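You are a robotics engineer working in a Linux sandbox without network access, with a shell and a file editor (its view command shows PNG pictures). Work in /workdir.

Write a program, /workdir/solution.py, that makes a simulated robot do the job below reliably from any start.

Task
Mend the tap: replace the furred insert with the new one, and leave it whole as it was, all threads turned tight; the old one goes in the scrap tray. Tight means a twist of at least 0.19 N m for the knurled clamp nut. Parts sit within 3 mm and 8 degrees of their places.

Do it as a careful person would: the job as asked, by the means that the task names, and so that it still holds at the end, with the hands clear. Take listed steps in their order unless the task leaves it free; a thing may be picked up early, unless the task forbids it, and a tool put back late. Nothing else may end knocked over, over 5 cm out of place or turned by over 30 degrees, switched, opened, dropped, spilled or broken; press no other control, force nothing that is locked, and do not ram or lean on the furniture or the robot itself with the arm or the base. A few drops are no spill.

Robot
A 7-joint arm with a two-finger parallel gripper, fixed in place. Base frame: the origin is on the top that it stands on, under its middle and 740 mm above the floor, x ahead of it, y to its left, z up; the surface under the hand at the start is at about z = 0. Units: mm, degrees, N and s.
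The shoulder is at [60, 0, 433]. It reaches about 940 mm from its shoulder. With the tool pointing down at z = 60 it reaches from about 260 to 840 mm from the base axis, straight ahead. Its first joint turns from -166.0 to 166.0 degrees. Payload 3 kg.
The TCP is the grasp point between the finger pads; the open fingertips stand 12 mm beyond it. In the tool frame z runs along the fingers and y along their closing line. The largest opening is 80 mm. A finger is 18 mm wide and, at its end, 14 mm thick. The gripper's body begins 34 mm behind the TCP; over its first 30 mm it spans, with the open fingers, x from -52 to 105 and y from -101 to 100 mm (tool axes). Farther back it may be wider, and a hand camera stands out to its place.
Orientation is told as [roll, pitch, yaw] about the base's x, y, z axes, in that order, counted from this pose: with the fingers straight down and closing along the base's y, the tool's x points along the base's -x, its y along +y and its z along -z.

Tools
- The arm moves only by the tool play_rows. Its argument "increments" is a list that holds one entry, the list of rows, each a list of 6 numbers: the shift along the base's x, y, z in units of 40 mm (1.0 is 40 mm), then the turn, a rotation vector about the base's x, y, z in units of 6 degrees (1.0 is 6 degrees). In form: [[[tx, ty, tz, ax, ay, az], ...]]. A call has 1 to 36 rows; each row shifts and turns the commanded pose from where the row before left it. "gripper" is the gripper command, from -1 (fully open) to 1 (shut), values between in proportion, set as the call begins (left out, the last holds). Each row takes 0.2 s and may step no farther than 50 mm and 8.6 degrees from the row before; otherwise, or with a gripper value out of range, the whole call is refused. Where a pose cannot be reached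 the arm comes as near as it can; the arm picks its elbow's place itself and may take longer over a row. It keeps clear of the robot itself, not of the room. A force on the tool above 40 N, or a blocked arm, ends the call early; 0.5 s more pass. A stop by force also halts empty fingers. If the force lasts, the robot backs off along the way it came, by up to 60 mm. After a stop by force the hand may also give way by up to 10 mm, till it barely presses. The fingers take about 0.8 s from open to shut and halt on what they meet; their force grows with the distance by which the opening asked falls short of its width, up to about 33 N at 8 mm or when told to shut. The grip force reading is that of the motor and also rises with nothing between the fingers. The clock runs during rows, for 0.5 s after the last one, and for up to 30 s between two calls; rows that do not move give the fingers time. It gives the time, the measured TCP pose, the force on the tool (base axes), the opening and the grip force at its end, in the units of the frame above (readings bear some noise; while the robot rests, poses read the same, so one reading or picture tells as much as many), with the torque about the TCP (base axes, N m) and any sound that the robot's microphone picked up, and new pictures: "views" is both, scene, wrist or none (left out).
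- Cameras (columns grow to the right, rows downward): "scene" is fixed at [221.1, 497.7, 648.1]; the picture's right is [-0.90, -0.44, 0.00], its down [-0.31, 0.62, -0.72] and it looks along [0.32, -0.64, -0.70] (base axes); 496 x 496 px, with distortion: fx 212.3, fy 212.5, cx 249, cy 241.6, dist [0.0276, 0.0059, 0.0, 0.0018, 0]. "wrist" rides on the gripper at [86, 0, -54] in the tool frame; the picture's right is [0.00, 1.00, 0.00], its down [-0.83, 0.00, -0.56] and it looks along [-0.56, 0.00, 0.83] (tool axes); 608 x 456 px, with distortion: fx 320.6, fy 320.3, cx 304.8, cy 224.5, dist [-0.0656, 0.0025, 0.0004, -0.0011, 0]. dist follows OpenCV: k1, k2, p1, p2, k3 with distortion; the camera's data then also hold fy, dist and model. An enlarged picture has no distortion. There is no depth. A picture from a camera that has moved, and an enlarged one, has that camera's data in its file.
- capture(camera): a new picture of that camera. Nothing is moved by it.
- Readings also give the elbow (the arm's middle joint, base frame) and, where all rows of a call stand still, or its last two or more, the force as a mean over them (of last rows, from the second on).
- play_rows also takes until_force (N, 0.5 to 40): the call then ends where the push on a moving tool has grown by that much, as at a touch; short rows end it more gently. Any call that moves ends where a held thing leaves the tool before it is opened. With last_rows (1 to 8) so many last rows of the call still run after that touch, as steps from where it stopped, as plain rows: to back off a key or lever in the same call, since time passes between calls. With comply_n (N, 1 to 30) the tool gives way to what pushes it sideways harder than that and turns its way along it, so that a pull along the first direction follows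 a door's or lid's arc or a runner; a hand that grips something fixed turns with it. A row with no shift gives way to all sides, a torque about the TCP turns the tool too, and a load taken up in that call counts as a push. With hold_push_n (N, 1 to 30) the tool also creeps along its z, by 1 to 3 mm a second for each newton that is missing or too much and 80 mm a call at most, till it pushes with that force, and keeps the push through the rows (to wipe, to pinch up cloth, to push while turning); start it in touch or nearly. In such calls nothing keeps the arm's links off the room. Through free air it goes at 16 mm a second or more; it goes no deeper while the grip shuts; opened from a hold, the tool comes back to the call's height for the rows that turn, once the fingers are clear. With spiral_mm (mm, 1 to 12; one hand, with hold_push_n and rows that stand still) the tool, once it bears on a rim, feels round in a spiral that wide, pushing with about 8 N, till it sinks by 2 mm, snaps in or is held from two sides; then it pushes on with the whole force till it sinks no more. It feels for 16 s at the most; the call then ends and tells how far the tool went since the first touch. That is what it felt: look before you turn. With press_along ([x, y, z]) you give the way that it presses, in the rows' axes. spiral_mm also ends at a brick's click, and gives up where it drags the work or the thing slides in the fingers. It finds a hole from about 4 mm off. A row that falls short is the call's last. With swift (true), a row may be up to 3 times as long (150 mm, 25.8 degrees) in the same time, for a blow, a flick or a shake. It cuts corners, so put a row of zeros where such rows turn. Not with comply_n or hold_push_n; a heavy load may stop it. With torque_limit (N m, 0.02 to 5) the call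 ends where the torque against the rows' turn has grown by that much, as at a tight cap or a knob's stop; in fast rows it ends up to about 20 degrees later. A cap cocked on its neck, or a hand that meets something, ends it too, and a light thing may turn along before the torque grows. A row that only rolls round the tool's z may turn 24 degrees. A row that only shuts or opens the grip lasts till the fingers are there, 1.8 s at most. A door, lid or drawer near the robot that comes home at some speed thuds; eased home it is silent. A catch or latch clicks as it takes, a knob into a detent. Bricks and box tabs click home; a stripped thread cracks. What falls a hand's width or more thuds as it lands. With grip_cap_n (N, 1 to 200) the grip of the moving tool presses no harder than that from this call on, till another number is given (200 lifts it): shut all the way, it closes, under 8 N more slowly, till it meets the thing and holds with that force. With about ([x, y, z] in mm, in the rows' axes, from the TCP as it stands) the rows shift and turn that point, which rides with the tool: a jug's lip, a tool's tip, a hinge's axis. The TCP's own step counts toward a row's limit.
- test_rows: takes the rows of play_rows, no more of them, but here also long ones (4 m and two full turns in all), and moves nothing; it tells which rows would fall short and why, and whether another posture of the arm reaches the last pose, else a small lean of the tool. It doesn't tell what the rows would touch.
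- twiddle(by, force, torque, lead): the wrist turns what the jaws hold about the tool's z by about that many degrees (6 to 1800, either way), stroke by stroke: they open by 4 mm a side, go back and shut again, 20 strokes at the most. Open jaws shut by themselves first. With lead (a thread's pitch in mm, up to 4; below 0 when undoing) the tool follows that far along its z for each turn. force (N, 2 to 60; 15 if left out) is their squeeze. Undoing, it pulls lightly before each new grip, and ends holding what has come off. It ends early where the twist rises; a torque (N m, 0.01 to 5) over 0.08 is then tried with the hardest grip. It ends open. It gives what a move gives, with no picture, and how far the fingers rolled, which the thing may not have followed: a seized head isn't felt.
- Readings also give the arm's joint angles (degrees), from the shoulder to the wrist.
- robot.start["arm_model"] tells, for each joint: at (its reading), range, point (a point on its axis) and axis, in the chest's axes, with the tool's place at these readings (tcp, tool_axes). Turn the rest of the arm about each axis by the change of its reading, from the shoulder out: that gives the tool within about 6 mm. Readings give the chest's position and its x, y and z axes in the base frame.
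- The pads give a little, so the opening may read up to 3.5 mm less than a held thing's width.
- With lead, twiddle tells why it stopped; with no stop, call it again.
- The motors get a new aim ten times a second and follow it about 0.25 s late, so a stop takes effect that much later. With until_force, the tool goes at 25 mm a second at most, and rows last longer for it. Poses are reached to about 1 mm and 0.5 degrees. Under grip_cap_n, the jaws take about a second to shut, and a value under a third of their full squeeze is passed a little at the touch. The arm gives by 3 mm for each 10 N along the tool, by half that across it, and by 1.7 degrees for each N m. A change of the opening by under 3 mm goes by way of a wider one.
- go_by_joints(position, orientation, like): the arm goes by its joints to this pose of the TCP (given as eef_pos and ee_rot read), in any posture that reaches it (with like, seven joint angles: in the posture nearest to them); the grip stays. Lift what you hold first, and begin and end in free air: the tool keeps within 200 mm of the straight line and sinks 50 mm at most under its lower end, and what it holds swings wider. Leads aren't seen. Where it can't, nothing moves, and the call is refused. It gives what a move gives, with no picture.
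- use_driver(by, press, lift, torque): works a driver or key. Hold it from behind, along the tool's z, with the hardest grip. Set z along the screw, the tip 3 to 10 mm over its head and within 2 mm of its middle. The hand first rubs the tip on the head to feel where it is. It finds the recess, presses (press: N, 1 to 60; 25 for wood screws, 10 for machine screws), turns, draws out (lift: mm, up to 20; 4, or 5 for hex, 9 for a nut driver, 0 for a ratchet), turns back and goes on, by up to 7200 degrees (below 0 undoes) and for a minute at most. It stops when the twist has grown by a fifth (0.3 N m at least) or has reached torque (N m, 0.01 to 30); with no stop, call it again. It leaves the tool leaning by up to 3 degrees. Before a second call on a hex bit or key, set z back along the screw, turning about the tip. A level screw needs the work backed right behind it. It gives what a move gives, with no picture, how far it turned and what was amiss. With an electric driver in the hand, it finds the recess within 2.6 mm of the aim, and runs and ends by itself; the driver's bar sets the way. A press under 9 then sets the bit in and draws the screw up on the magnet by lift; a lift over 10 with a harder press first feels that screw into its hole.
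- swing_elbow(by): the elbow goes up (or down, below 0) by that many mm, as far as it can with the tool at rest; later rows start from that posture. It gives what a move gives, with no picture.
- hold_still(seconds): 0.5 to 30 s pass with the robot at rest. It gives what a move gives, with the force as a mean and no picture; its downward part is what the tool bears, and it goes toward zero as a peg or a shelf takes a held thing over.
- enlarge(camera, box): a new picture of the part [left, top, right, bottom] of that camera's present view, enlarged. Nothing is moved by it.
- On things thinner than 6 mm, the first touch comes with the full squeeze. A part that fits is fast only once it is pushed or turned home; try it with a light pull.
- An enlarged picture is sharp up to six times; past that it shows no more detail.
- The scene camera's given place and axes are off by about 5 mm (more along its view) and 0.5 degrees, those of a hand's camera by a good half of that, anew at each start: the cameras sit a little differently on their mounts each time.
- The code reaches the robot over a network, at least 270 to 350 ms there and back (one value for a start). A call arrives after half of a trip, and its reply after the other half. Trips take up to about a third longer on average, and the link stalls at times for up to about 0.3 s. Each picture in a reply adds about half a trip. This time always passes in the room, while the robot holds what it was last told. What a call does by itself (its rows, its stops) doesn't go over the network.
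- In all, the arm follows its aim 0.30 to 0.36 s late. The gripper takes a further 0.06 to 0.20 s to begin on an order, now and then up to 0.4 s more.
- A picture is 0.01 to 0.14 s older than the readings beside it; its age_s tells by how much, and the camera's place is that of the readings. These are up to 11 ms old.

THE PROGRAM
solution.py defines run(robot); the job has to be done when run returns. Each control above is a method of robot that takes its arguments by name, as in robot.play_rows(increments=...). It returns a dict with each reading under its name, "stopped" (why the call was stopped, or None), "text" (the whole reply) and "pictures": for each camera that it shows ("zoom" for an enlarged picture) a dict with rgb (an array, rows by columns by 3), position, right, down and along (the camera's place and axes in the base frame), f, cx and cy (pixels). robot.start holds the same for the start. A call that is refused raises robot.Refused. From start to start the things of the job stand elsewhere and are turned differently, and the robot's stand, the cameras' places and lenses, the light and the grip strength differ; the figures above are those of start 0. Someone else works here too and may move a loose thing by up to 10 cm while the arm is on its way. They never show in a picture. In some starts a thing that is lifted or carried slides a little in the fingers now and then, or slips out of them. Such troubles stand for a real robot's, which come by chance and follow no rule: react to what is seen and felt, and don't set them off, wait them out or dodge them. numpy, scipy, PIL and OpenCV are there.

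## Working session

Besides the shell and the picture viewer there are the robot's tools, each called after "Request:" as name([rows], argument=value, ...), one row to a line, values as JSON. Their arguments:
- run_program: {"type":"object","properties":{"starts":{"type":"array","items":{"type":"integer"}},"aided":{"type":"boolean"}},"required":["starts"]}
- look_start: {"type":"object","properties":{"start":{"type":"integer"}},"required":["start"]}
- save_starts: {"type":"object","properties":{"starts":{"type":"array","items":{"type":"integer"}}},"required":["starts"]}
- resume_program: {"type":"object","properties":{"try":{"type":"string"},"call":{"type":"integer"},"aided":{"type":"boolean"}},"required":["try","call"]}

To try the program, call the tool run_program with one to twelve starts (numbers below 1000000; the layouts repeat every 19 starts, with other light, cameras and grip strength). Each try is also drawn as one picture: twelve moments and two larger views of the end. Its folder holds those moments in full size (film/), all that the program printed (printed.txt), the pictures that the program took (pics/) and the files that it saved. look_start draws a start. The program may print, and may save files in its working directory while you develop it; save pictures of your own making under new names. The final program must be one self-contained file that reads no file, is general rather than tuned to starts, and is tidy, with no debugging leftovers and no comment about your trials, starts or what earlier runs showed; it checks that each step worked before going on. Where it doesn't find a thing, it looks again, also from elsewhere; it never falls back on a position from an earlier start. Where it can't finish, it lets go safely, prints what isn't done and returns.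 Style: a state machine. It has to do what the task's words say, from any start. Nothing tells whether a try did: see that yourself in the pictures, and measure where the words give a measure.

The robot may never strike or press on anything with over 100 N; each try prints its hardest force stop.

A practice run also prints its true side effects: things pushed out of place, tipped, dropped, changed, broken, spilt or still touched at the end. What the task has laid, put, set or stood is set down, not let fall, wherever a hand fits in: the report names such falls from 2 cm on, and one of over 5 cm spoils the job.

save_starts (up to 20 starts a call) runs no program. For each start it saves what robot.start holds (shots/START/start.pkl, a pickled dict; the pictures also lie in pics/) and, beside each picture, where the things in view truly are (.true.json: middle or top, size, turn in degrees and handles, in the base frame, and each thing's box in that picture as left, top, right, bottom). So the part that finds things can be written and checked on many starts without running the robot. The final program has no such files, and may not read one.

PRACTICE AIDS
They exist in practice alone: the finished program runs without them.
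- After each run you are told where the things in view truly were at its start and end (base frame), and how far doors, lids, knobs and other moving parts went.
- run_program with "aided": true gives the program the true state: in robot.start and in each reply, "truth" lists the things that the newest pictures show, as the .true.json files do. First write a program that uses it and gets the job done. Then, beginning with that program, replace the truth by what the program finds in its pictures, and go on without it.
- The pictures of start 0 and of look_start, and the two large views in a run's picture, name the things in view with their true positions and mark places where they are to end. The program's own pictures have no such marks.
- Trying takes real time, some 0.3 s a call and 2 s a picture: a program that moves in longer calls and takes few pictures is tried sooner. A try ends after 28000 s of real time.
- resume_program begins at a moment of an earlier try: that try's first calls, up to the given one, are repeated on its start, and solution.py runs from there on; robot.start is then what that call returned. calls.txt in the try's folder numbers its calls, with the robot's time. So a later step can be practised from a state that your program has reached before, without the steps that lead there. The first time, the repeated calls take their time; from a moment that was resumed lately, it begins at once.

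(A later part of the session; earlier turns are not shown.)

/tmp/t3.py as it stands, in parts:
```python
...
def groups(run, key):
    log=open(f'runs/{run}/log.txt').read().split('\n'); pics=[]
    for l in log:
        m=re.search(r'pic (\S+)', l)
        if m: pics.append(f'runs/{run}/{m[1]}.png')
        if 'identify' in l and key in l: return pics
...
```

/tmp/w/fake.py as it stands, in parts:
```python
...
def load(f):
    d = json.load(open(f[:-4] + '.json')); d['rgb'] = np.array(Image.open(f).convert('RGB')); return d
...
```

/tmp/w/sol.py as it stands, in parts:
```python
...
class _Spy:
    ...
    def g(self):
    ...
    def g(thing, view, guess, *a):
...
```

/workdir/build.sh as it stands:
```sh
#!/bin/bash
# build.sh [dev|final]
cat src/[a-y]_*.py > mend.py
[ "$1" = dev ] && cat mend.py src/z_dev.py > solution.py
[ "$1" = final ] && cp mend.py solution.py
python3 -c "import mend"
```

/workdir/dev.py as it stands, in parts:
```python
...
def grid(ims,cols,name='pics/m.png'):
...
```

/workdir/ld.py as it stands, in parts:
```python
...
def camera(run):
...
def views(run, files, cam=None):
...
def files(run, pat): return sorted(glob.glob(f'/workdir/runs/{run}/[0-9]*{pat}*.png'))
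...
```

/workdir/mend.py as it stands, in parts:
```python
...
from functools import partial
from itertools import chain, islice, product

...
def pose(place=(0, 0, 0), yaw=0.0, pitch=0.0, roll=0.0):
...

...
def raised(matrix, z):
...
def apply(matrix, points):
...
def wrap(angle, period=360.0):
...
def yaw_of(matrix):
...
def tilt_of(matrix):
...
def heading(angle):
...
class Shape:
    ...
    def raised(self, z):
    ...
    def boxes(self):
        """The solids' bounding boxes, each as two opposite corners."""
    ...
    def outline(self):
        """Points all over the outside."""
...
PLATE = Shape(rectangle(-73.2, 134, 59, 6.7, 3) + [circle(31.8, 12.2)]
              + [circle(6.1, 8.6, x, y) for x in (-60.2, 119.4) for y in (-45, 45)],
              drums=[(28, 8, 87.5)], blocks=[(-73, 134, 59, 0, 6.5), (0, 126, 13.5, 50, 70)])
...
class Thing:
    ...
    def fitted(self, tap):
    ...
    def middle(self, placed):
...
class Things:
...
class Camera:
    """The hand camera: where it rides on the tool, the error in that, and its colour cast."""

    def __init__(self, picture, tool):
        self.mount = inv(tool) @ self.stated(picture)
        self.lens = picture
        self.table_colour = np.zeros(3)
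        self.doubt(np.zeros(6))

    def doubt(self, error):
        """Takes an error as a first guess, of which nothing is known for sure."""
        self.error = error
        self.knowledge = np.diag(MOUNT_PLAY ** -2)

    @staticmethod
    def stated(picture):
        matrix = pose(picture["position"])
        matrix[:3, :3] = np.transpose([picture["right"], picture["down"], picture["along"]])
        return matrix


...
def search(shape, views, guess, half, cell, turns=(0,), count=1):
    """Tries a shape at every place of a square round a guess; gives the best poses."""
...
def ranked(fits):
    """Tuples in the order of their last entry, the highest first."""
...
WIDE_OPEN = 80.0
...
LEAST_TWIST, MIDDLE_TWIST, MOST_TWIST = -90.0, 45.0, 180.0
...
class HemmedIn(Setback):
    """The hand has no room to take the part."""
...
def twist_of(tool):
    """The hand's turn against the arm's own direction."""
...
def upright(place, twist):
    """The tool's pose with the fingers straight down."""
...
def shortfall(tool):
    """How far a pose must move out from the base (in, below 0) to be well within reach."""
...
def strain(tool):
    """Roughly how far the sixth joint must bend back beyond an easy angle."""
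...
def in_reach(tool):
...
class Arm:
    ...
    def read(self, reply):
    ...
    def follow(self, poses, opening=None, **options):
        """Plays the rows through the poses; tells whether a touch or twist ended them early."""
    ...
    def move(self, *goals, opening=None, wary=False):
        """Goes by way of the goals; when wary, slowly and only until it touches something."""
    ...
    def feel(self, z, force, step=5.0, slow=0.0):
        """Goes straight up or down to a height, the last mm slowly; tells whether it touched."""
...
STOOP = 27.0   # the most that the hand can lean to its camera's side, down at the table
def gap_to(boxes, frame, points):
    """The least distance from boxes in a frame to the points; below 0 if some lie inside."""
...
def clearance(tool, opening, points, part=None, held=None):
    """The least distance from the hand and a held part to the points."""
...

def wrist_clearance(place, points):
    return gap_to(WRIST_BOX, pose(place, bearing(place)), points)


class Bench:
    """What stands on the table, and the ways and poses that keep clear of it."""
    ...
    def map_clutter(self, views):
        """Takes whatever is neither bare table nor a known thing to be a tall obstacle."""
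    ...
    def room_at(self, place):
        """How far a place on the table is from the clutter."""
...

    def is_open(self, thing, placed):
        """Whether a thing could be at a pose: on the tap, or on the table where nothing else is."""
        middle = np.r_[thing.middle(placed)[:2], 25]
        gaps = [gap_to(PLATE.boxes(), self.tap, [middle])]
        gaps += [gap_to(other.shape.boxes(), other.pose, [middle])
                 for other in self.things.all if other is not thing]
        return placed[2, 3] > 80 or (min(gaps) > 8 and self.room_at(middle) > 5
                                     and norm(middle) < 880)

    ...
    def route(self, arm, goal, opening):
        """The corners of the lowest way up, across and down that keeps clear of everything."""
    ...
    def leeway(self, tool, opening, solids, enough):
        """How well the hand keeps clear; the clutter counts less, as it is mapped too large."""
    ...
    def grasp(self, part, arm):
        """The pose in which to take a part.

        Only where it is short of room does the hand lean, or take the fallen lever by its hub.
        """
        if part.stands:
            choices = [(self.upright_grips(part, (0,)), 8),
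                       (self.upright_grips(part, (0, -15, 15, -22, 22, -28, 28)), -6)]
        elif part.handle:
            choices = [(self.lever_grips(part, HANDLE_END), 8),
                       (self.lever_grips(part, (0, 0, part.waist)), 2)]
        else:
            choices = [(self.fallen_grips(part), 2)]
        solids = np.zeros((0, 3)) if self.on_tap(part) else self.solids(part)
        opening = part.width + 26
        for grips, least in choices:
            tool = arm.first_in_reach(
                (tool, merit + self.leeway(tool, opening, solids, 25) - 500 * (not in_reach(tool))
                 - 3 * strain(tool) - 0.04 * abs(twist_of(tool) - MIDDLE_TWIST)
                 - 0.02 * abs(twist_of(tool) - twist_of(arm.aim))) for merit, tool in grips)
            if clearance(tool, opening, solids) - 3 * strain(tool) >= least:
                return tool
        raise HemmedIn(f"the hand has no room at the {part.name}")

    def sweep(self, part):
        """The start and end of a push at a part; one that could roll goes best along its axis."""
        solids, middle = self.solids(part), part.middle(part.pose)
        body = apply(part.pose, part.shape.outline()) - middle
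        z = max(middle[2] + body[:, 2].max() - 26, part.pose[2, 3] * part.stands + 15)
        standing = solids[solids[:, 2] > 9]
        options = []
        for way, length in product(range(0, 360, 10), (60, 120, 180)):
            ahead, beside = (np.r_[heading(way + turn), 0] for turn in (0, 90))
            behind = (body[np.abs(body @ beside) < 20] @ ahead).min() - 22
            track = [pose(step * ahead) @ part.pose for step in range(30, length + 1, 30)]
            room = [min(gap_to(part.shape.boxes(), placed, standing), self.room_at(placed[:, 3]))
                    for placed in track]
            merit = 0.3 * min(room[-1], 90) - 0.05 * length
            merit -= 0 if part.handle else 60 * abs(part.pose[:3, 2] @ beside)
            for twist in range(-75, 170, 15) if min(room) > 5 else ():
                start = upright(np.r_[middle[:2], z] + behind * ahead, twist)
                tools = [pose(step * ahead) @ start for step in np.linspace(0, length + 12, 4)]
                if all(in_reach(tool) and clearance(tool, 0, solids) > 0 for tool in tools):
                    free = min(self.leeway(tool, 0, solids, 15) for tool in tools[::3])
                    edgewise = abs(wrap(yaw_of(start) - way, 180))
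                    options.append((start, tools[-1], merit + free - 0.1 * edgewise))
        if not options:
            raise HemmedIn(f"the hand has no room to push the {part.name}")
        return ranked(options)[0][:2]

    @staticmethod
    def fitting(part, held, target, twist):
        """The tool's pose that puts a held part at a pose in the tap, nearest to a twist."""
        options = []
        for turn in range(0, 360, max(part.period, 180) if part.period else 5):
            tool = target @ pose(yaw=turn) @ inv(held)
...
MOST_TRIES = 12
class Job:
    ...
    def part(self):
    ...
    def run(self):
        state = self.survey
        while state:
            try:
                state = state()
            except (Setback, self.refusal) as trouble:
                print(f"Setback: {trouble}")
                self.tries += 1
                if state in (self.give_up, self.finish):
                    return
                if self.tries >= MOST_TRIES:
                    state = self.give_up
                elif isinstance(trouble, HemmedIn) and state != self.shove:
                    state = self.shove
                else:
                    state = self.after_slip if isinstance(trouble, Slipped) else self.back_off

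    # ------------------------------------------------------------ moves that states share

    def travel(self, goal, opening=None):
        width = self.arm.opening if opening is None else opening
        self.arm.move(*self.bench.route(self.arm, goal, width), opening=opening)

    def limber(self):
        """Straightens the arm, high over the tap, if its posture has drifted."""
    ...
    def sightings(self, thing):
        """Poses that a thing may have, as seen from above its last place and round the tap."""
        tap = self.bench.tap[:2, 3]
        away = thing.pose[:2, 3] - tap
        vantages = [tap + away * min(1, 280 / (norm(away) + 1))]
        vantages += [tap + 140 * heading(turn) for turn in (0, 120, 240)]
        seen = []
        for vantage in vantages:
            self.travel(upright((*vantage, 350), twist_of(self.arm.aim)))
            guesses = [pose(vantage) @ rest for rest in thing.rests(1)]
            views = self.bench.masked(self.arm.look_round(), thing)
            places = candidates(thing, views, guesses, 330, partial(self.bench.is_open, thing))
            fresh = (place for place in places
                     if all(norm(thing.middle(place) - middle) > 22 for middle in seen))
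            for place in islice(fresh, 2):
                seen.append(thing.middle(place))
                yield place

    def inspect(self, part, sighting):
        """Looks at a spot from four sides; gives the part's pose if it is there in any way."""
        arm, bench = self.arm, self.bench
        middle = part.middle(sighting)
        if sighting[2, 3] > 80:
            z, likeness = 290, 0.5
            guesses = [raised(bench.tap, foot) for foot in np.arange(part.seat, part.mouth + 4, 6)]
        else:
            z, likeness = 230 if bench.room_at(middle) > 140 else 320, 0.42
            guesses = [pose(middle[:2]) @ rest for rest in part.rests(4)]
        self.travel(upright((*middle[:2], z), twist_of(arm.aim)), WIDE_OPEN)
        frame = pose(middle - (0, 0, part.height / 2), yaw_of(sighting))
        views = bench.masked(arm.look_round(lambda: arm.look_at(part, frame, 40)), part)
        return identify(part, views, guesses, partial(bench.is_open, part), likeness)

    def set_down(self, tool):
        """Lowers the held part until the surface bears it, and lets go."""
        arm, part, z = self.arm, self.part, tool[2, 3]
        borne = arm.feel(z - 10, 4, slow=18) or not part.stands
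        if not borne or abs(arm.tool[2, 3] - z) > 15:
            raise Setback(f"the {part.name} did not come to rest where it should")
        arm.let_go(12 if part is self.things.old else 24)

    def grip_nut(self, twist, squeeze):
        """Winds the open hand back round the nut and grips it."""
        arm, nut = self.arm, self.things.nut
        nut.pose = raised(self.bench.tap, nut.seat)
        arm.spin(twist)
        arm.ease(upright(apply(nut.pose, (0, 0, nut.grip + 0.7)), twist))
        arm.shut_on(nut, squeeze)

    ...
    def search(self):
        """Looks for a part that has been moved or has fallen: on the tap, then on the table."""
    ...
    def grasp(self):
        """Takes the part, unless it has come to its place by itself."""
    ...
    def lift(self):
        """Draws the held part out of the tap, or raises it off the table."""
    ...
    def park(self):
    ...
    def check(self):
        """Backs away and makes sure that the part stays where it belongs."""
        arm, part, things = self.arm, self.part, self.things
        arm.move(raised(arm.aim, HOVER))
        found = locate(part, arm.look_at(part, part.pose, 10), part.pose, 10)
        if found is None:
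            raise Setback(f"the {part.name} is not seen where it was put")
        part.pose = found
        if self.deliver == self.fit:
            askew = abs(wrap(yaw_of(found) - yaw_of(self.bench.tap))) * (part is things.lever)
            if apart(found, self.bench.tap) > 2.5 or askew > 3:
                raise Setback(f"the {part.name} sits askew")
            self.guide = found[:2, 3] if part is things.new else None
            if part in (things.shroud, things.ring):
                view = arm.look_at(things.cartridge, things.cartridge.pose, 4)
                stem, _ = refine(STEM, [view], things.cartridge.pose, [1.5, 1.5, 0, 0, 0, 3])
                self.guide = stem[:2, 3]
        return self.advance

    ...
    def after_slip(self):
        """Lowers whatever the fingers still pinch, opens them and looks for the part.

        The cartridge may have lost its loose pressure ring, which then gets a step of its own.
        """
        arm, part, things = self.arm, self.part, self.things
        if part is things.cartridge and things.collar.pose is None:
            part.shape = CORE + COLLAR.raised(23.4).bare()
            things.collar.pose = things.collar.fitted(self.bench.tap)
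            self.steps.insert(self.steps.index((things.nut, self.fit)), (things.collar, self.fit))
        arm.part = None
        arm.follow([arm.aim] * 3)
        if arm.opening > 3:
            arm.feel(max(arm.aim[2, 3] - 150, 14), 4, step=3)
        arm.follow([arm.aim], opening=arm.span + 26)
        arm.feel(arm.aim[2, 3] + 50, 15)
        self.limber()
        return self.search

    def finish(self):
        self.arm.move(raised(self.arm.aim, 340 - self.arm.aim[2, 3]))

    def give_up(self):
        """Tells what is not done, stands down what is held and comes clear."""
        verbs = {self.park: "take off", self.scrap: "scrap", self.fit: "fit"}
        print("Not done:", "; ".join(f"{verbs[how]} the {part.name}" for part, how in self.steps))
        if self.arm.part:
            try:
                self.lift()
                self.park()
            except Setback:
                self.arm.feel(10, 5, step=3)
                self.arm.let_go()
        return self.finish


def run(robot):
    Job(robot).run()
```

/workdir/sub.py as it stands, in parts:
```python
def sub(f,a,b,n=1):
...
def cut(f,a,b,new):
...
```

View /workdir/pics/m.png

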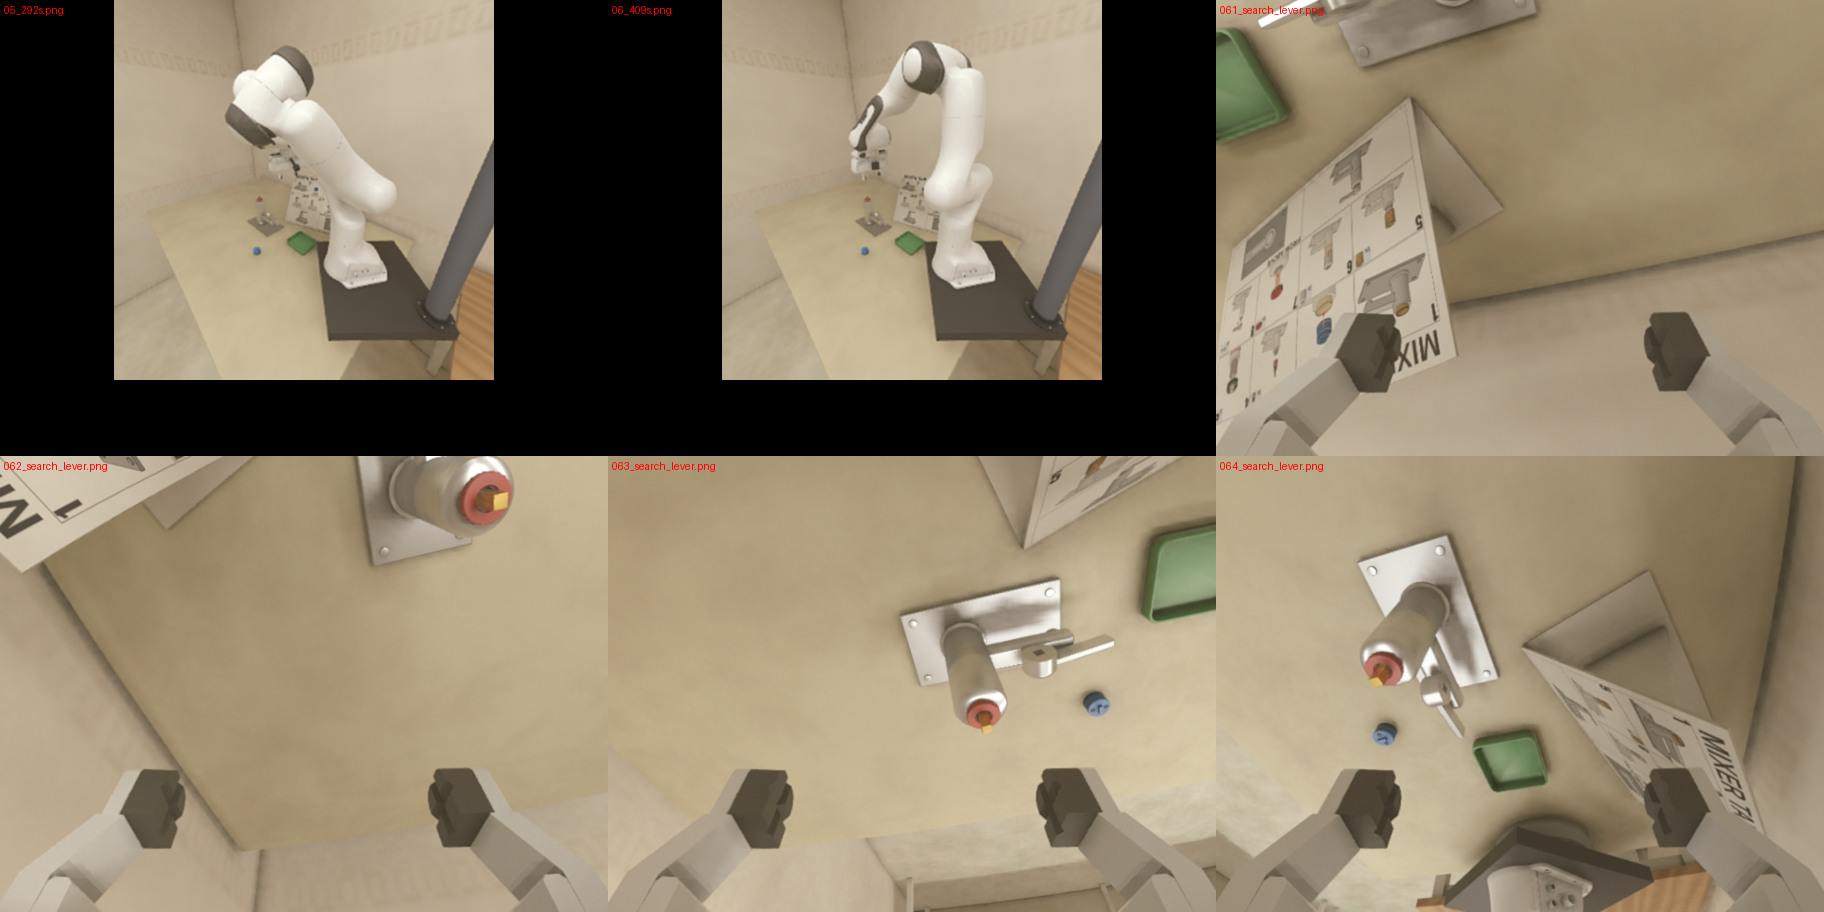

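```bash
cd /workdir; for s in 3 4 9 14; do echo "=== $s"; grep -E "^==|^!!|identify|tap \(|HANG|LETGO|grasp pose" runs/044_start$s/log.txt | sed -E 's/guess \([^)]*\) //; s/\[0\.[0-9, .]*\]//; s/ +/ /g; s/lever //' | cut -c1-130 | grep -vE "^== (look|lift|back_off)" | head -42; done
```

```text
=== 3
== survey tries 0
 tap (355.1 323.3 0.0 y45.1 t0.0) tray (553.5 564.2 0.0 y45.0 t0.0) new (654.0 414.5 0.0 y61.2 t0.0) cam [ 1.63 3.05 -2.44 -0.3 0.
 grasp pose (355.1 323.3 179.0 y45.1 t0.0) twist -3 room -4
== grasp tries 0
 grasp pose (354.4 323.5 179.0 y45.3 t0.0) twist -2 room -4
== after_slip tries 1
== search tries 1
 identify -> (513.7 234.9 25.9 y-164.7 t177.0) TRUE [479.0, 226.0, 11.0] y-165.0 t176
== grasp tries 1
 grasp pose (454.8 218.6 14.0 y15.3 t0.0) twist -14 room 11
!! Setback the hand met something on its way to the lever
== search tries 2
 identify -> (513.7 234.9 25.6 y-164.8 t176.9) TRUE [479.0, 226.0, 11.0] y-165.0 t176
== grasp tries 2
 grasp pose (454.8 218.6 14.0 y15.2 t0.0) twist -14 room 11
== dangle tries 2
 HANG (477.4 226.1 240.4 y-163.2 t95.5) mid [461.59 221.46 275.42] TRUE [453.0, 219.0, 248.0] y-165.0 t96 
== regrasp tries 2
== park tries 2
!! Setback the did not come to rest where it should
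!! Setback the did not come to rest where it should
 HANG (354.5 312.5 317.2 y92.9 t67.5) mid [354.55 314.45 355.87] TRUE [356.0, 297.0, 334.0] y93.0 t72 
== regrasp tries 3
== park tries 3
!! Setback the did not come to rest where it should
!! Setback the did not come to rest where it should
 HANG (416.1 209.0 59.2 y1.4 t52.0) mid [428.27 209.33 95.96] TRUE [406.0, 208.0, 80.0] y2.0 t57 
== regrasp tries 4
== park tries 4
!! Setback the did not come to rest where it should
!! Setback the did not come to rest where it should
 HANG (472.8 258.8 59.1 y32.4 t52.0) mid [483.13 265.34 95.86] TRUE [465.0, 253.0, 80.0] y33.0 t57 
== regrasp tries 5
== park tries 5
!! Setback the did not come to rest where it should
!! Setback the did not come to rest where it should
 HANG (502.7 319.7 59.8 y36.5 t52.0) mid [512.53 326.96 96.56] TRUE [494.0, 313.0, 81.0] y37.0 t57 
== regrasp tries 6
== park tries 6
!! Setback the did not come to rest where it should
!! Setback the did not come to rest where it should
== give_up tries 7
=== 4
== survey tries 0
 tap (418.1 -458.0 0.0 y134.9 t0.0) tray (417.0 -258.4 0.0 y81.6 t0.0) new (332.6 -107.7 0.0 y57.8 t0.0) cam [ 1.05 -1.1 -0.62 0.0
 grasp pose (418.1 -458.0 179.0 y-45.1 t0.0) twist 7 room -4
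== grasp tries 0
 grasp pose (419.1 -458.0 179.0 y-45.1 t0.0) twist 7 room -5
== after_slip tries 1
== search tries 1
 identify -> (293.5 -672.7 25.0 y162.0 t180.0) TRUE [260.0, -662.0, 11.0] y162.0 t176
== grasp tries 1
 grasp pose (234.5 -653.6 15.0 y-18.0 t0.0) twist 57 room 104
== dangle tries 1
 HANG (290.7 -672.4 270.9 y162.7 t138.3) mid [ 256.37 -661.81 285.53] TRUE [262.0, -662.0, 310.0] y162.0 t166 
== regrasp tries 1
== park tries 1
 LETGO (563.8 -444.5 22.8 y50.0 t51.8) mid [ 571.69 -434.98 59.56] TRUE [587.0, -416.0, 55.0] y-134.0 t108
== search tries 2
 identify -> (571.6 -429.1 25.0 y-134.6 t180.0) TRUE [547.0, -455.0, 11.0] y-135.0 t176
== grasp tries 2
 grasp pose (571.6 -429.1 18.0 y45.4 t0.0) twist 85 room 6
 HANG (571.7 -430.0 50.9 y-134.6 t180.0) mid [ 546.12 -455.96 37.9 ] TRUE [547.0, -455.0, 37.0] y-135.0 t176 
== regrasp tries 2
== park tries 2
!! Setback the did not come to rest where it should
!! Setback the did not come to rest where it should
 HANG (387.2 -600.1 64.3 y-120.8 t179.2) mid [ 368.57 -631.64 51.49] TRUE [369.0, -630.0, 50.0] y-121.0 t176 
== regrasp tries 3
== park tries 3
 LETGO (573.3 -467.8 25.0 y-132.2 t179.6) mid [ 548.85 -494.96 12.13] TRUE [549.0, -494.0, 11.0] y-133.0 t176
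== search tries 4
 identify -> (573.0 -467.7 26.3 y-132.5 t177.6) TRUE [549.0, -494.0, 11.0] y-133.0 t176
== grasp tries 4
 grasp pose (573.3 -467.3 19.3 y47.5 t0.0) twist 90 room 33
 HANG (573.5 -467.6 51.4 y-132.5 t177.6) mid [ 549.11 -493.97 36.93] TRUE [550.0, -494.0, 36.0] y-132.0 t176 
== regrasp tries 4
== park tries 4
 LETGO (392.9 -588.9 26.4 y-120.5 t177.8) mid [ 374.56 -619.84 12.06] TRUE [375.0, -620.0, 11.0] y-120.0 t176
== search tries 5
 identify -> (392.2 -588.8 25.0 y-120.3 t180.0) TRUE [375.0, -620.0, 11.0] y-120.0 t176
== grasp tries 5
 grasp pose (361.0 -642.4 15.0 y59.7 t0.0) twist 125 room 76
== dangle tries 5
 HANG (382.9 -605.5 231.3 y-119.6 t105.8) mid [ 371.73 -624.92 262.88] TRUE [367.0, -633.0, 265.0] y-120.0 t114 
=== 9
== survey tries 0
 tap (284.2 394.4 0.0 y45.0 t0.0) tray (483.1 635.6 0.0 y44.9 t0.0) new (581.9 458.2 0.0 y152.1 t0.0) cam [-2.09 -1.95 0.87 -0.28 
 grasp pose (284.2 394.4 179.0 y45.0 t0.0) twist -15 room -4
== grasp tries 0
 grasp pose (284.2 394.3 179.0 y45.3 t0.0) twist -15 room -4
== after_slip tries 1
== search tries 1
 identify -> (506.4 383.7 2.5 y132.9 t7.0) TRUE [481.0, 412.0, 11.0] y133.0 t7
== grasp tries 1
 grasp pose (505.2 385.0 16.9 y132.9 t7.0) twist 92 room 23
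== after_slip tries 1
== search tries 1
 identify -> (256.7 510.1 2.5 y44.4 t7.0) TRUE [284.0, 536.0, 11.0] y43.0 t7
== grasp tries 1
!! HemmedIn the hand has no room at the lever
== shove tries 2
!! HemmedIn the hand has no room to push the lever
!! HemmedIn the hand has no room at the lever
== shove tries 4
!! HemmedIn the hand has no room to push the lever
!! HemmedIn the hand has no room at the lever
== shove tries 6
!! HemmedIn the hand has no room to push the lever
== give_up tries 7
== finish tries 7
=== 14
== survey tries 0
 tap (480.6 177.8 0.0 y0.3 t0.0) tray (791.0 209.3 0.0 y0.1 t0.0) new (588.0 35.7 0.0 y165.4 t0.0) cam [-1.4 -0.35 2.72 0.14 0.25 
 grasp pose (480.6 177.8 179.0 y0.3 t0.0) twist -23 room -4
== grasp tries 0
 grasp pose (479.6 177.6 179.0 y0.4 t0.0) twist -23 room -5
== after_slip tries 1
== search tries 1
 identify -> (598.5 88.0 25.0 y178.8 t180.0) TRUE [563.0, 88.0, 11.0] y179.0 t176
== grasp tries 1
!! HemmedIn the hand has no room at the lever
== shove tries 2
== search tries 2
 identify -> (460.5 53.2 25.0 y136.9 t180.0) TRUE [434.0, 78.0, 11.0] y137.0 t176
== grasp tries 2
 grasp pose (460.5 53.2 18.0 y-43.1 t0.0) twist -51 room 3
 HANG (460.6 54.7 50.2 y136.9 t180.0) mid [433.95 79.63 37.2 ] TRUE [435.0, 79.0, 36.0] y137.0 t176 
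== regrasp tries 2
== park tries 2
 LETGO (424.4 64.0 24.9 y-110.6 t179.8) mid [411.6 29.75 11.96] TRUE [412.0, 30.0, 11.0] y-111.0 t176
== search tries 3
 identify -> (424.7 63.8 25.0 y-110.8 t180.0) TRUE [412.0, 30.0, 11.0] y-111.0 t176
== grasp tries 3
 grasp pose (402.7 5.8 15.0 y69.2 t0.0) twist 68 room 64
== dangle tries 3
 HANG (412.4 30.6 241.9 y-115.6 t98.3) mid [405.54 13.77 276.15] TRUE [406.0, 15.0, 264.0] y-111.0 t113 
== regrasp tries 3
== park tries 3
 LETGO (483.9 312.9 29.1 y96.0 t51.8) mid [482.54 325.17 65.79] TRUE [483.0, 318.0, 56.0] y95.0 t67
== search tries 4
 identify -> (470.2 342.3 2.5 y71.4 t7.0) TRUE [482.0, 378.0, 11.0] y71.0 t7
== grasp tries 4
 grasp pose (470.8 343.9 16.9 y86.5 t7.0) twist 47 room 30
== after_slip tries 1
== search tries 1
 identify -> (506.3 270.6 2.5 y18.9 t7.0) TRUE [542.0, 282.0, 11.0] y18.0 t7
== grasp tries 1
!! HemmedIn the hand has no room at the lever
== shove tries 2
!! HemmedIn the hand has no room to push the lever
!! HemmedIn the hand has no room at the lever
== shove tries 4
!! HemmedIn the hand has no room to push the lever
```

```bash
cd /workdir; cp -r src src_v5; cat sub.py; python3 - <<'E'
from sub import *
sub(J,'''                self.tries += 1
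                if state in (self.give_up, self.finish):
                    return
                if self.tries >= MOST_TRIES:
                    state = self.give_up
                elif isinstance(trouble, HemmedIn) and state != self.shove:
                    state = self.shove
                else:
                    state = self.after_slip if isinstance(trouble, Slipped) else self.back_off
''','''                self.tries += 1
                state = self.remedy(state, trouble)

    def remedy(self, state, trouble):
        """The state that follows a setback."""
        endings = {self.give_up: self.release, self.release: self.finish, self.finish: None}
        if state in endings:
            return endings[state]
        if self.tries >= MOST_TRIES:
            return self.give_up
        if isinstance(trouble, HemmedIn) and state != self.shove:
            return self.shove
        return self.after_slip if isinstance(trouble, Slipped) else self.back_off
''')
sub(J,'''        width = self.arm.opening if opening is None else opening
        self.arm.move(*self.bench.route(self.arm, goal, width), opening=opening)
''','''        """Goes clear of everything to a pose; warily if a setback leads it close to the clutter."""
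        width = self.arm.opening if opening is None else opening
        wary = self.tries > 0 and clearance(goal, width, self.bench.clutter) < 5
        self.arm.move(*self.bench.route(self.arm, goal, width), opening=opening, wary=wary)
''')
sub(J,'''        for vantage in vantages:
''','''        for vantage in map(self.bench.open_spot, vantages):
''')
sub(J,'''            z, likeness = 290, 0.5
''','''            vantage, z, likeness = middle[:2], 290, 0.5
''')
sub(J,'''            z, likeness = 230 if bench.room_at(middle) > 140 else 320, 0.42
''','''            vantage = bench.open_spot(middle)
            z, likeness = 230 + norm(vantage - middle[:2]) / 2, 0.42
''')
sub(J,"upright((*middle[:2], z), twist_of(arm.aim)), WIDE_OPEN)","upright((*vantage, z), twist_of(arm.aim)), WIDE_OPEN)")
sub(J,'''        borne = arm.feel(z - 10, 4, slow=18) or not part.stands
        if not borne or abs(arm.tool[2, 3] - z) > 15:
''','''        borne = arm.feel(z - 10, 4, slow=18 if part.stands else 30)
        if part.stands and (not borne or abs(arm.tool[2, 3] - z) > 15):
''')
sub(J,'''    def grip_nut(self, twist, squeeze):''','''    def empty_hand(self):
        """Lowers whatever the fingers still pinch until it is borne, lets go and backs away."""
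        arm = self.arm
        arm.part = None
        arm.follow([arm.aim] * 3)
        if arm.opening > 3:
            arm.feel(14, 4, step=3)
        arm.follow([arm.aim], opening=arm.span + 26)
        arm.feel(arm.aim[2, 3] + 50, 15)

    def grip_nut(self, twist, squeeze):''')
sub(J,'''        """Lowers whatever the fingers still pinch, opens them and looks for the part.
''','''        """Opens the fingers and looks for the part that has left them.
''')
sub(J,'''        arm, part, things = self.arm, self.part, self.things
        if part is things.cartridge and things.collar''','''        part, things = self.part, self.things
        if part is things.cartridge and things.collar''')
sub(J,'''        arm.part = None
        arm.follow([arm.aim] * 3)
        if arm.opening > 3:
            arm.feel(max(arm.aim[2, 3] - 150, 14), 4, step=3)
        arm.follow([arm.aim], opening=arm.span + 26)
        arm.feel(arm.aim[2, 3] + 50, 15)
        self.limber()
''','''        self.empty_hand()
        self.limber()
''')
s=open(J).read()
i=s.index("    def finish(self):"); j=s.index("\n\ndef run(robot)")
s=s[:i]+'''    def give_up(self):
        """Tells what is not done and stands down what is held."""
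        verbs = {self.park: "take off", self.scrap: "scrap", self.fit: "fit"}
        print("Not done:", "; ".join(f"{verbs[how]} the {part.name}" for part, how in self.steps))
        if self.arm.part:
            self.lift()
            self.park()
        return self.finish

    def release(self):
        self.empty_hand()
        return self.finish

    def finish(self):
        """Raises the hand clear of the work."""
        self.arm.move(raised(self.arm.aim, max(0, 340 - self.arm.aim[2, 3])))
'''+s[j:]
open(J,'w').write(s)
sub(B,'''    def is_open(self, thing, placed):''','''    def open_spot(self, place):
        """The nearest place over which the hand can turn round without meeting the clutter."""
        spots = self.grid[self.room >= min(135, self.room.max())][:, :2]
        return spots[norm(spots - place[:2], axis=1).argmin()]

    def is_open(self, thing, placed):''')
E
./build.sh dev; cat ld.py; ls /tmp/w | head -50
```

```text
def sub(f,a,b,n=1):
    s=open(f).read(); assert s.count(a)>=1,(f,a); open(f,'w').write(s.replace(a,b,n))
def cut(f,a,b,new):
    s=open(f).read(); i=s.index(a); j=s.index(b,i) if b else len(s); open(f,'w').write(s[:i]+new+s[j:])
V,A,B,J,G,T,D=['/workdir/src/'+x+'.py' for x in ('c_vision','d_arm','e_bench','f_job','a_geometry','b_things','z_dev')]
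import json, glob, pickle, numpy as np, cv2
from PIL import Image, ImageDraw
import mend as M
np.set_printoptions(precision=2, suppress=True, linewidth=170)
def pic(f):
    d = json.load(open(f[:-4] + '.json')); d['rgb'] = np.array(Image.open(f).convert('RGB')); return d
def camera(run):
    d = pic(sorted(glob.glob(f'/workdir/runs/{run}/000_*.png'))[0]); r = d['rot']
    return M.Camera(d, M.pose(d['eef'], r[2], r[1], r[0]) @ M.DOWN)
def views(run, files, cam=None):
    cam = cam or camera(run); ps = [pic(f) for f in files]
    cam.error = np.array(ps[0]['err'])
    return [M.View(cam, p, p['w']) for p in ps]
def files(run, pat): return sorted(glob.glob(f'/workdir/runs/{run}/[0-9]*{pat}*.png'))
def draw(view, shape, placed):
    im = Image.fromarray(view.picture['rgb']); d = ImageDraw.Draw(im)
    e = shape.seen_from(M.apply(M.inv(placed), view.eye))
    for x, y in view.project(M.apply(placed, e[:, :3])): d.ellipse([x-1, y-1, x+1, y+1], fill='lime')
    return im
def sheet(ims, cols=4, W=456, H=342):
    m = Image.new('RGB', (W*cols, H*((len(ims)+cols-1)//cols)))
    for i, im in enumerate(ims): m.paste(im.resize((W, H)), (i % cols*W, i//cols*H))
    m.save('/workdir/pics/m.png')
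000_survey_lever.json
000_survey_lever.png
001_survey_leverz.json
001_survey_leverz.png
002_survey_lever.json
002_survey_lever.png
003_survey_leverz.json
003_survey_leverz.png
004_survey_lever.json
004_survey_lever.png
005_survey_leverz.json
005_survey_leverz.png
006_survey_lever.json
006_survey_lever.png
007_survey_leverz.json
007_survey_leverz.png
008_survey_lever.json
008_survey_lever.png
009_survey_leverz.json
009_survey_leverz.png
010_survey_lever.json
010_survey_lever.png
011_survey_leverz.json
011_survey_leverz.png
012_survey_lever.json
012_survey_lever.png
013_survey_leverz.json
013_survey_leverz.png
014_survey_lever.json
014_survey_lever.png
015_survey_leverz.json
015_survey_leverz.png
016_survey_lever.json
016_survey_lever.png
017_survey_leverz.json
017_survey_leverz.png
018_survey_lever.json
018_survey_lever.png
019_survey_leverz.json
019_survey_leverz.png
020_survey_lever.json
020_survey_lever.png
021_survey_leverz.json
021_survey_leverz.png
022_survey_lever.json
022_survey_lever.png
023_survey_leverz.json
023_survey_leverz.png
024_dangle_lever.json
024_dangle_lever.png
```

```bash
cd /workdir; cat > /tmp/w/benches.py <<'E'
from ld import *
import re, os
out={}
for d in sorted(glob.glob('runs/03[3-8]_start*')+glob.glob('runs/04*_start*')):
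    run=os.path.basename(d); L=int(run.split('start')[1])%19
    if L in out or not os.path.exists(d+'/log.txt'): continue
    m=re.search(r'tap \((.*?)\) tray \((.*?)\) new \((.*?)\) cam \[(.*?)\]',open(d+'/log.txt').read())
    if not m: continue
    P=[[float(x.lstrip('yt')) for x in g.split()] for g in m.groups()[:3]]
    T=M.Things(); B=M.Bench(T); B.tap,T.tray.pose,T.new.pose=[M.pose(p[:3],p[3]) for p in P]
    V=views(run,files(run,'survey')[:8]); V[0].camera.error=np.array([float(x) for x in m.group(4).split()])
    B.map_clutter(V)
    out[L]=dict(tap=B.tap,tray=T.tray.pose,new=T.new.pose,grid=B.grid,room=B.room,clutter=B.clutter)
    print(L,run,'room at tap %.0f tray %.0f new %.0f'%tuple(B.room_at(p[:,3]) for p in (B.tap,T.tray.pose,T.new.pose)),'open share %.2f'%((B.room>=135).sum()/(B.room>0).sum()), 'off new %.0f tray %.0f'%tuple(M.norm(B.open_spot(p[:,3])-p[:2,3]) for p in (T.new.pose,T.tray.pose)))
pickle.dump(out,open('/tmp/w/benches.pkl','wb')); print(sorted(out))
E
python3 - < /tmp/w/benches.py
```

```text
12 033_start69 room at tap 239 tray 119 new 208 open share 0.63 off new 2 tray 18
13 033_start70 room at tap 184 tray 135 new 222 open share 0.63 off new 2 tray 1
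14 033_start71 room at tap 277 tray 152 new 320 open share 0.61 off new 3 tray 1
15 033_start72 room at tap 227 tray 122 new 240 open share 0.65 off new 1 tray 14
16 033_start73 room at tap 145 tray 136 new 174 open share 0.60 off new 0 tray 2
17 033_start74 room at tap 221 tray 304 new 329 open share 0.64 off new 2 tray 1
18 033_start75 room at tap 216 tray 110 new 190 open share 0.64 off new 1 tray 29
0 033_start76 room at tap 142 tray 277 new 71 open share 0.46 off new 63 tray 0
1 033_start77 room at tap 205 tray 222 new 273 open share 0.58 off new 3 tray 2
2 033_start78 room at tap 155 tray 105 new 207 open share 0.62 off new 1 tray 29
3 033_start79 room at tap 150 tray 143 new 301 open share 0.53 off new 2 tray 2
4 037_start4 room at tap 245 tray 315 new 222 open share 0.63 off new 1 tray 1
5 037_start5 room at tap 151 tray 110 new 99 open share 0.55 off new 36 tray 27
6 037_start6 room at tap 141 tray 145 new 284 open share 0.64 off new 3 tray 2
7 037_start7 room at tap 257 tray 81 new 322 open share 0.59 off new 2 tray 53
8 037_start8 room at tap 292 tray 150 new 253 open share 0.60 off new 2 tray 2
11 038_start106 room at tap 113 tray 85 new 170 open share 0.46 off new 2 tray 55
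9 038_start85 room at tap 132 tray 174 new 293 open share 0.48 off new 3 tray 3
10 038_start86 room at tap 152 tray 166 new 295 open share 0.64 off new 2 tray 2
[0, 1, 2, 3, 4, 5, 6, 7, 8, 9, 10, 11, 12, 13, 14, 15, 16, 17, 18]
```

```bash
cd /workdir; cat > /tmp/w/feas.py <<'E'
from ld import *
import sys, time, collections
from multiprocessing import Pool
Bs=pickle.load(open('/tmp/w/benches.pkl','rb'))
class A:
    aim=M.upright((400,0,300),45)
    def first_in_reach(s,o): return M.ranked(o)[0][0]
def one(a):
    name,seed=a; rng=np.random.default_rng(seed); b=Bs[seed%19]
    T=M.Things(); B=M.Bench(T); B.tap,T.tray.pose,T.new.pose,B.grid,B.room,B.clutter=[b[k] for k in 'tap tray new grid room clutter'.split()]
    part=getattr(T,name); order=T.stack+[T.old]
    for i,p in enumerate(order): p.pose=p.fitted(B.tap) if i>order.index(part) else M.pose((-900,100*i,0))
    while True:
        rests=part.rests(2); rest=rests[rng.integers(len(rests))]
        P=B.tap@M.pose(rng.uniform(45,170)*M.heading(rng.uniform(0,360)),rng.uniform(0,360))@rest
        pts=M.apply(M.inv(B.tap)@P,part.shape.outline())
        on=(pts[:,0]>-73)&(pts[:,0]<134)&(abs(pts[:,1])<59)
        if on.mean()>0.6: P=M.raised(P,6.7)
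        elif on.any(): continue
        pts=M.apply(P,part.shape.outline())
        if M.gap_to(M.PLATE.boxes(),B.tap,pts+[0,0,1])>0 and B.is_open(part,P) and M.gap_to([((-65,-55,-5),(65,55,25))],T.tray.pose,pts)>0 and M.gap_to(T.new.shape.boxes(),T.new.pose,pts)>0: break
    part.pose=P; t=time.time(); res=''
    for k in range(3):
        try: B.grasp(part,A()); res+='G'; break
        except M.HemmedIn:
            try: s,e=B.sweep(part); res+='s'; d=(e-s)[:3,3]; part.pose=M.pose(d*(1-12/M.norm(d)))@part.pose
            except M.HemmedIn: res+='X'; break
    L=M.inv(B.tap)@P
    return name,res,time.time()-t,seed,np.round(part.middle(L)),round(M.yaw_of(L)),round(M.tilt_of(L))
if __name__=='__main__':
    n=int(sys.argv[1])
    R=Pool(2).map(one,[(nm,s) for nm in sys.argv[2:] for s in range(n)],4)
    for nm in sys.argv[2:]: print(nm,dict(collections.Counter(r[1] for r in R if r[0]==nm)),'max t %.1f'%max(r[2] for r in R if r[0]==nm))
    for r in R:
        if 'G' not in r[1]: print(r[0],r[1],*r[3:])
E
cp /tmp/w/feas.py feas.py; time OMP_NUM_THREADS=1 python3 feas.py 57 lever ring shroud nut cartridge old
```

```text
lever {'X': 17, 'ssG': 3, 'G': 32, 'sG': 4, 'sX': 1} max t 2.5
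ring {'X': 25, 'G': 26, 'sG': 4, 'sss': 1, 'sX': 1} max t 7.1
shroud {'G': 53, 'sG': 2, 'X': 2} max t 1.8
nut {'G': 51, 'sG': 1, 'X': 4, 'sX': 1} max t 1.5
cartridge {'X': 12, 'sG': 3, 'G': 37, 'sX': 3, 'ssX': 1, 'ssG': 1} max t 3.5
old {'sG': 6, 'G': 30, 'X': 19, 'ssG': 2} max t 3.0
lever X 0 [104. -45.  19.] 114 180
lever X 1 [-68.  27.  25.] 28 90
lever X 4 [119. -10.  25.] 119 90
lever X 9 [116. -68.  19.] 130 180
lever X 11 [ 59. -27.  22.] 25 7
lever X 17 [136.  26.  25.] -179 90
lever X 20 [97. 49. 25.] -54 90
lever X 22 [110. -18.  25.] -143 90
lever X 25 [10. 47. 25.] 6 90
lever X 31 [126.  32.  19.] -162 180
lever X 35 [45.  4. 25.] 73 90
lever X 36 [ 64. -51.  25.] 55 90
lever X 37 [115.  52.  22.] -107 7
lever X 40 [135. -42.  25.] 111 90
lever sX 41 [105.  89.  19.] 28 90
lever X 43 [57. -5. 25.] 32 90
lever X 44 [ 42. -50.  22.] 59 7
lever X 45 [  24. -119.   19.] 17 90
ring X 0 [80. 20. 23.] 6 90
ring X 3 [-52.  23.  11.] 172 0
ring X 4 [111. -14.  23.] 29 90
ring X 8 [-70. 149.  16.] -76 90
ring X 9 [-49.  19.  23.] 175 90
ring X 11 [ 57. -28.  11.] 25 0
ring X 16 [124.  14.  23.] -45 90
ring X 17 [-64. -20.  23.] 133 90
ring sss 18 [-22. 134.  16.] 30 90
ring X 20 [87. 42. 11.] 36 0
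ring X 22 [57. 34. 23.] -125 90
ring X 25 [ 7. 47. 23.] 132 90
ring X 26 [67. 27. 23.] -103 90
ring X 29 [-108.   -9.   16.] 95 90
ring X 31 [-29. -47.  23.] 170 90
ring X 33 [ 97. -59.  23.] 92 90
ring X 37 [116.  54.  11.] -107 0
ring X 38 [157.  40.   4.] -59 0
ring X 40 [127. -46.  23.] 21 90
ring X 41 [101.  97.  16.] -62 90
ring X 43 [52.  3. 23.] -58 90
ring X 44 [-60.  42.  23.] -11 90
ring X 45 [  11. -114.   16.] -68 90
ring X 46 [-11.  51.  23.] -136 90
ring sX 50 [-139.  -45.   16.] -10 90
ring X 54 [96. 53. 11.] -152 0
ring X 56 [47. -6. 11.] -99 0
shroud X 29 [-108.  -13.   32.] -85 180
shroud X 37 [53. 43. 40.] -55 0
nut X 29 [-108.  -13.   28.] -85 180
nut X 36 [ 51. -43.  31.] 145 90
nut X 38 [171.  16.  24.] -59 90
nut X 43 [-66.  22.  31.] -16 90
nut sX 45 [  28. -134.   24.] -73 90
cartridge X 0 [112.  24.  25.] 96 90
cartridge sX 4 [-119.  -63.   18.] -35 90
cartridge X 7 [  31. -120.   18.] 171 90
cartridge X 9 [ 71. -30.  25.] 29 90
cartridge X 10 [ 55. -33.  25.] 144 90
cartridge ssX 13 [  54. -105.   18.] -176 90
cartridge X 17 [-73. -43.  25.] -51 90
cartridge X 26 [59. -4. 25.] -13 90
cartridge sX 29 [-111.   23.   18.] -175 90
cartridge X 31 [-60. -41.  25.] 170 90
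cartridge X 33 [ 96. -27.  25.] -178 90
cartridge X 38 [175.   9.  18.] -59 90
cartridge X 42 [ 59. -45.  25.] 4 90
cartridge X 43 [ 69. -24.  25.] -58 90
cartridge X 52 [83. -1. 25.] 143 90
cartridge sX 56 [-18.  90.  18.] -52 90
old X 3 [-52.  23.  21.] 172 0
old X 4 [120.  -9.  24.] 119 90
old X 8 [-67. 139.  18.] 14 90
old X 9 [-59.  20.  24.] -95 90
old X 11 [ 57. -28.  21.] 25 0
old X 16 [ 16. -48.  21.] 67 0
old X 17 [-56. -29.  24.] -51 90
old X 20 [98. 50. 24.] 36 90
old X 22 [110. -19.  24.] -53 90
old X 25 [-0. 54. 24.] -138 90
old X 29 [-108.  -13.    7.] -85 180
old X 31 [-39. -45.  24.] -100 90
old X 36 [ 63. -51.  24.] 145 90
old X 38 [164.  28.  18.] -59 90
old X 41 [106.  88.  18.] 28 90
old X 43 [58. -6. 24.] 32 90
old X 44 [-50.  40.  24.] 79 90
old X 45 [  10. -111.    7.] 112 180
old X 54 [84. 46. 24.] -152 90
real	0m54.395s
user	1m46.993s
sys	0m0.067s
```

```bash
cd /workdir; python3 - <<'E'
from sub import *
cut(B,'''        for grips, least in choices:''','''    @staticmethod
    def fitting(''','''        for grips, least in choices:
            options = [(tool, merit + self.leeway(tool, opening, solids, 25) - 3 * strain(tool)
                        - 0.04 * abs(twist_of(tool) - MIDDLE_TWIST)
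                        - 0.02 * abs(twist_of(tool) - twist_of(arm.aim)))
                       for merit, tool in grips if fits_in(tool, opening, solids, least)]
            if options:
                return arm.first_in_reach(options)
        raise HemmedIn(f"the hand has no room at the {part.name}")

    @staticmethod
    def pushes(part, way):
        """(merit, pose) pairs for the shut fingers behind a part; it had better not roll or turn."""
        frame = pose(part.middle(part.pose)[:2], way)
        body = apply(part.pose, part.shape.outline())
        x, y, z = apply(inv(frame), body).T
        rolling = 0 if part.handle else abs(part.pose[:3, 2] @ frame[:3, 1])
        for aside, twist, lean in product((0, 0.8 * y.min(), 0.8 * y.max()), range(-75, 170, 15),
                                          (0, -STOOP, 35)):
            tips = (x[np.abs(y - aside) < 20].min() - 20, aside,
                    z.min() + 0.4 * np.ptp(z) + abs(lean) / 7)
            tool = upright(apply(frame, tips), twist) @ pose(pitch=lean) @ pose((0, 0, -12))
            if clearance(tool, 0, body) > 1:
                skew = abs(wrap(yaw_of(tool) - way, 180))
                yield -30 * rolling - 12 * bool(aside) - 0.2 * abs(lean) - 0.05 * skew, tool

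    def sweep(self, part):
        """The start and end of the push that brings a part farthest into the open."""
        solids = self.solids(part)
        standing = solids[solids[:, 2] > 9]
        options = []
        for way in range(0, 360, 15):
            shifts = [pose(length * heading(way)) for length in range(0, 181, 20)]
            room = np.array([min(gap_to(part.shape.boxes(), placed, standing), 90,
                                 self.room_at(placed[:, 3])) for placed in shifts @ part.pose])
            gains = 0.5 * (room - room[0]) - 2 * np.arange(len(shifts))
            gains = gains[np.minimum.accumulate(room) > min(5, room[0] - 8)]
            for merit, start in self.pushes(part, way) if gains.max() > 0 else ():
                track = list(takewhile(lambda tool: fits_in(tool, 0, solids, 1),
                                       shifts[:len(gains)] @ start))
                if len(track) > 2:
                    last = 2 + gains[2:len(track)].argmax()
                    free = min(self.leeway(track[i], 0, solids, 10) for i in (0, last))
                    options.append((start, track[last], merit + free + gains[last]))
        if not options:
            raise HemmedIn(f"the hand has no room to push the {part.name}")
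        return ranked(options)[0][:2]

''')
sub(B,'''def wrist_clearance(''','''def fits_in(tool, opening, points, least):
    """Whether the arm can take a pose with some room left between the hand and the points."""
    return in_reach(tool) and clearance(tool, opening, points) - 3 * strain(tool) >= least


def wrist_clearance(''')
sub(G,"import chain, islice, product","import chain, islice, product, takewhile")
E
./build.sh dev; sed -i 's/1-12\/M.norm/1-8\/M.norm/' feas.py; time OMP_NUM_THREADS=1 python3 feas.py 57 lever ring shroud nut cartridge old
```

```text
lever {'sG': 16, 'sss': 3, 'G': 32, 'ssG': 4, 'X': 2} max t 6.2
ring {'X': 10, 'G': 31, 'sG': 8, 'sX': 3, 'ssG': 4, 'ssX': 1} max t 3.8
shroud {'G': 54, 'sX': 1, 'sG': 2} max t 1.4
nut {'G': 51, 'sX': 1, 'sG': 4, 'sss': 1} max t 2.0
cartridge {'sG': 7, 'ssX': 3, 'G': 37, 'X': 2, 'sX': 5, 'ssG': 3} max t 6.2
old {'sG': 13, 'G': 32, 'sX': 4, 'X': 3, 'ssG': 4, 'sss': 1} max t 3.4
lever sss 1 [-68.  27.  25.] 28 90
lever sss 31 [126.  32.  19.] -162 180
lever X 32 [-149.   49.   19.] -156 90
lever sss 36 [ 64. -51.  25.] 55 90
lever X 50 [-143.  -44.   12.] 170 180
ring X 0 [80. 20. 23.] 6 90
ring sX 4 [111. -14.  23.] 29 90
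ring X 8 [-70. 149.  16.] -76 90
ring sX 9 [-49.  19.  23.] 175 90
ring sX 11 [ 57. -28.  11.] 25 0
ring X 13 [  57. -137.   16.] 94 90
ring X 22 [57. 34. 23.] -125 90
ring X 26 [67. 27. 23.] -103 90
ring X 31 [-29. -47.  23.] 170 90
ring X 43 [52.  3. 23.] -58 90
ring ssX 46 [-11.  51.  23.] -136 90
ring X 50 [-139.  -45.   16.] -10 90
ring X 53 [-62. 116.  16.] -24 90
ring X 56 [47. -6. 11.] -99 0
shroud sX 1 [132. 118.  28.] -18 90
nut sX 1 [128. 120.  24.] -18 90
nut sss 38 [171.  16.  24.] -59 90
cartridge ssX 1 [135. 117.  18.] -18 90
cartridge X 4 [-119.  -63.   18.] -35 90
cartridge sX 9 [ 71. -30.  25.] 29 90
cartridge X 26 [59. -4. 25.] -13 90
cartridge ssX 29 [-111.   23.   18.] -175 90
cartridge sX 32 [-99. 114.  18.] -154 90
cartridge ssX 38 [175.   9.  18.] -59 90
cartridge sX 50 [26. 92. 18.] 85 90
cartridge sX 52 [83. -1. 25.] 143 90
cartridge sX 53 [-33. 103.  18.] 66 90
old sX 2 [ -11. -106.   18.] 68 90
old X 8 [-67. 139.  18.] 14 90
old sX 11 [ 57. -28.  21.] 25 0
old sX 21 [ -18. -109.   18.] 32 90
old X 26 [-149.  -54.   18.] -132 90
old sX 33 [-75.  78.  18.] -88 90
old sss 38 [164.  28.  18.] -59 90
old X 43 [58. -6. 24.] 32 90
real	1m53.529s
user	3m39.380s
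sys	0m0.114s
```

```bash
cd /workdir; python3 - <<'E'
from ld import *
for r in (228,240,260,280,300,340,400,500,600,700,740,760,780):
    t=M.upright((60+r,0,20),0)
    print(r,[ '%.0f/%.0f'%(M.strain(t@M.pose(pitch=l)),M.shortfall(t@M.pose(pitch=l))) for l in (0,-27,27)])
E
```

```text
228 ['10/0', '57/0', '0/0']
240 ['7/0', '54/0', '0/0']
260 ['4/0', '50/0', '0/0']
280 ['0/0', '46/0', '0/0']
300 ['0/0', '42/0', '0/0']
340 ['0/0', '35/0', '0/0']
400 ['0/0', '25/0', '0/0']
500 ['0/0', '10/0', '0/0']
600 ['0/0', '0/0', '0/0']
700 ['0/0', '0/0', '0/-48']
740 ['0/0', '0/0', '0/-88']
760 ['0/0', '0/0', '0/-108']
780 ['0/-20', '0/0', '0/-128']
```

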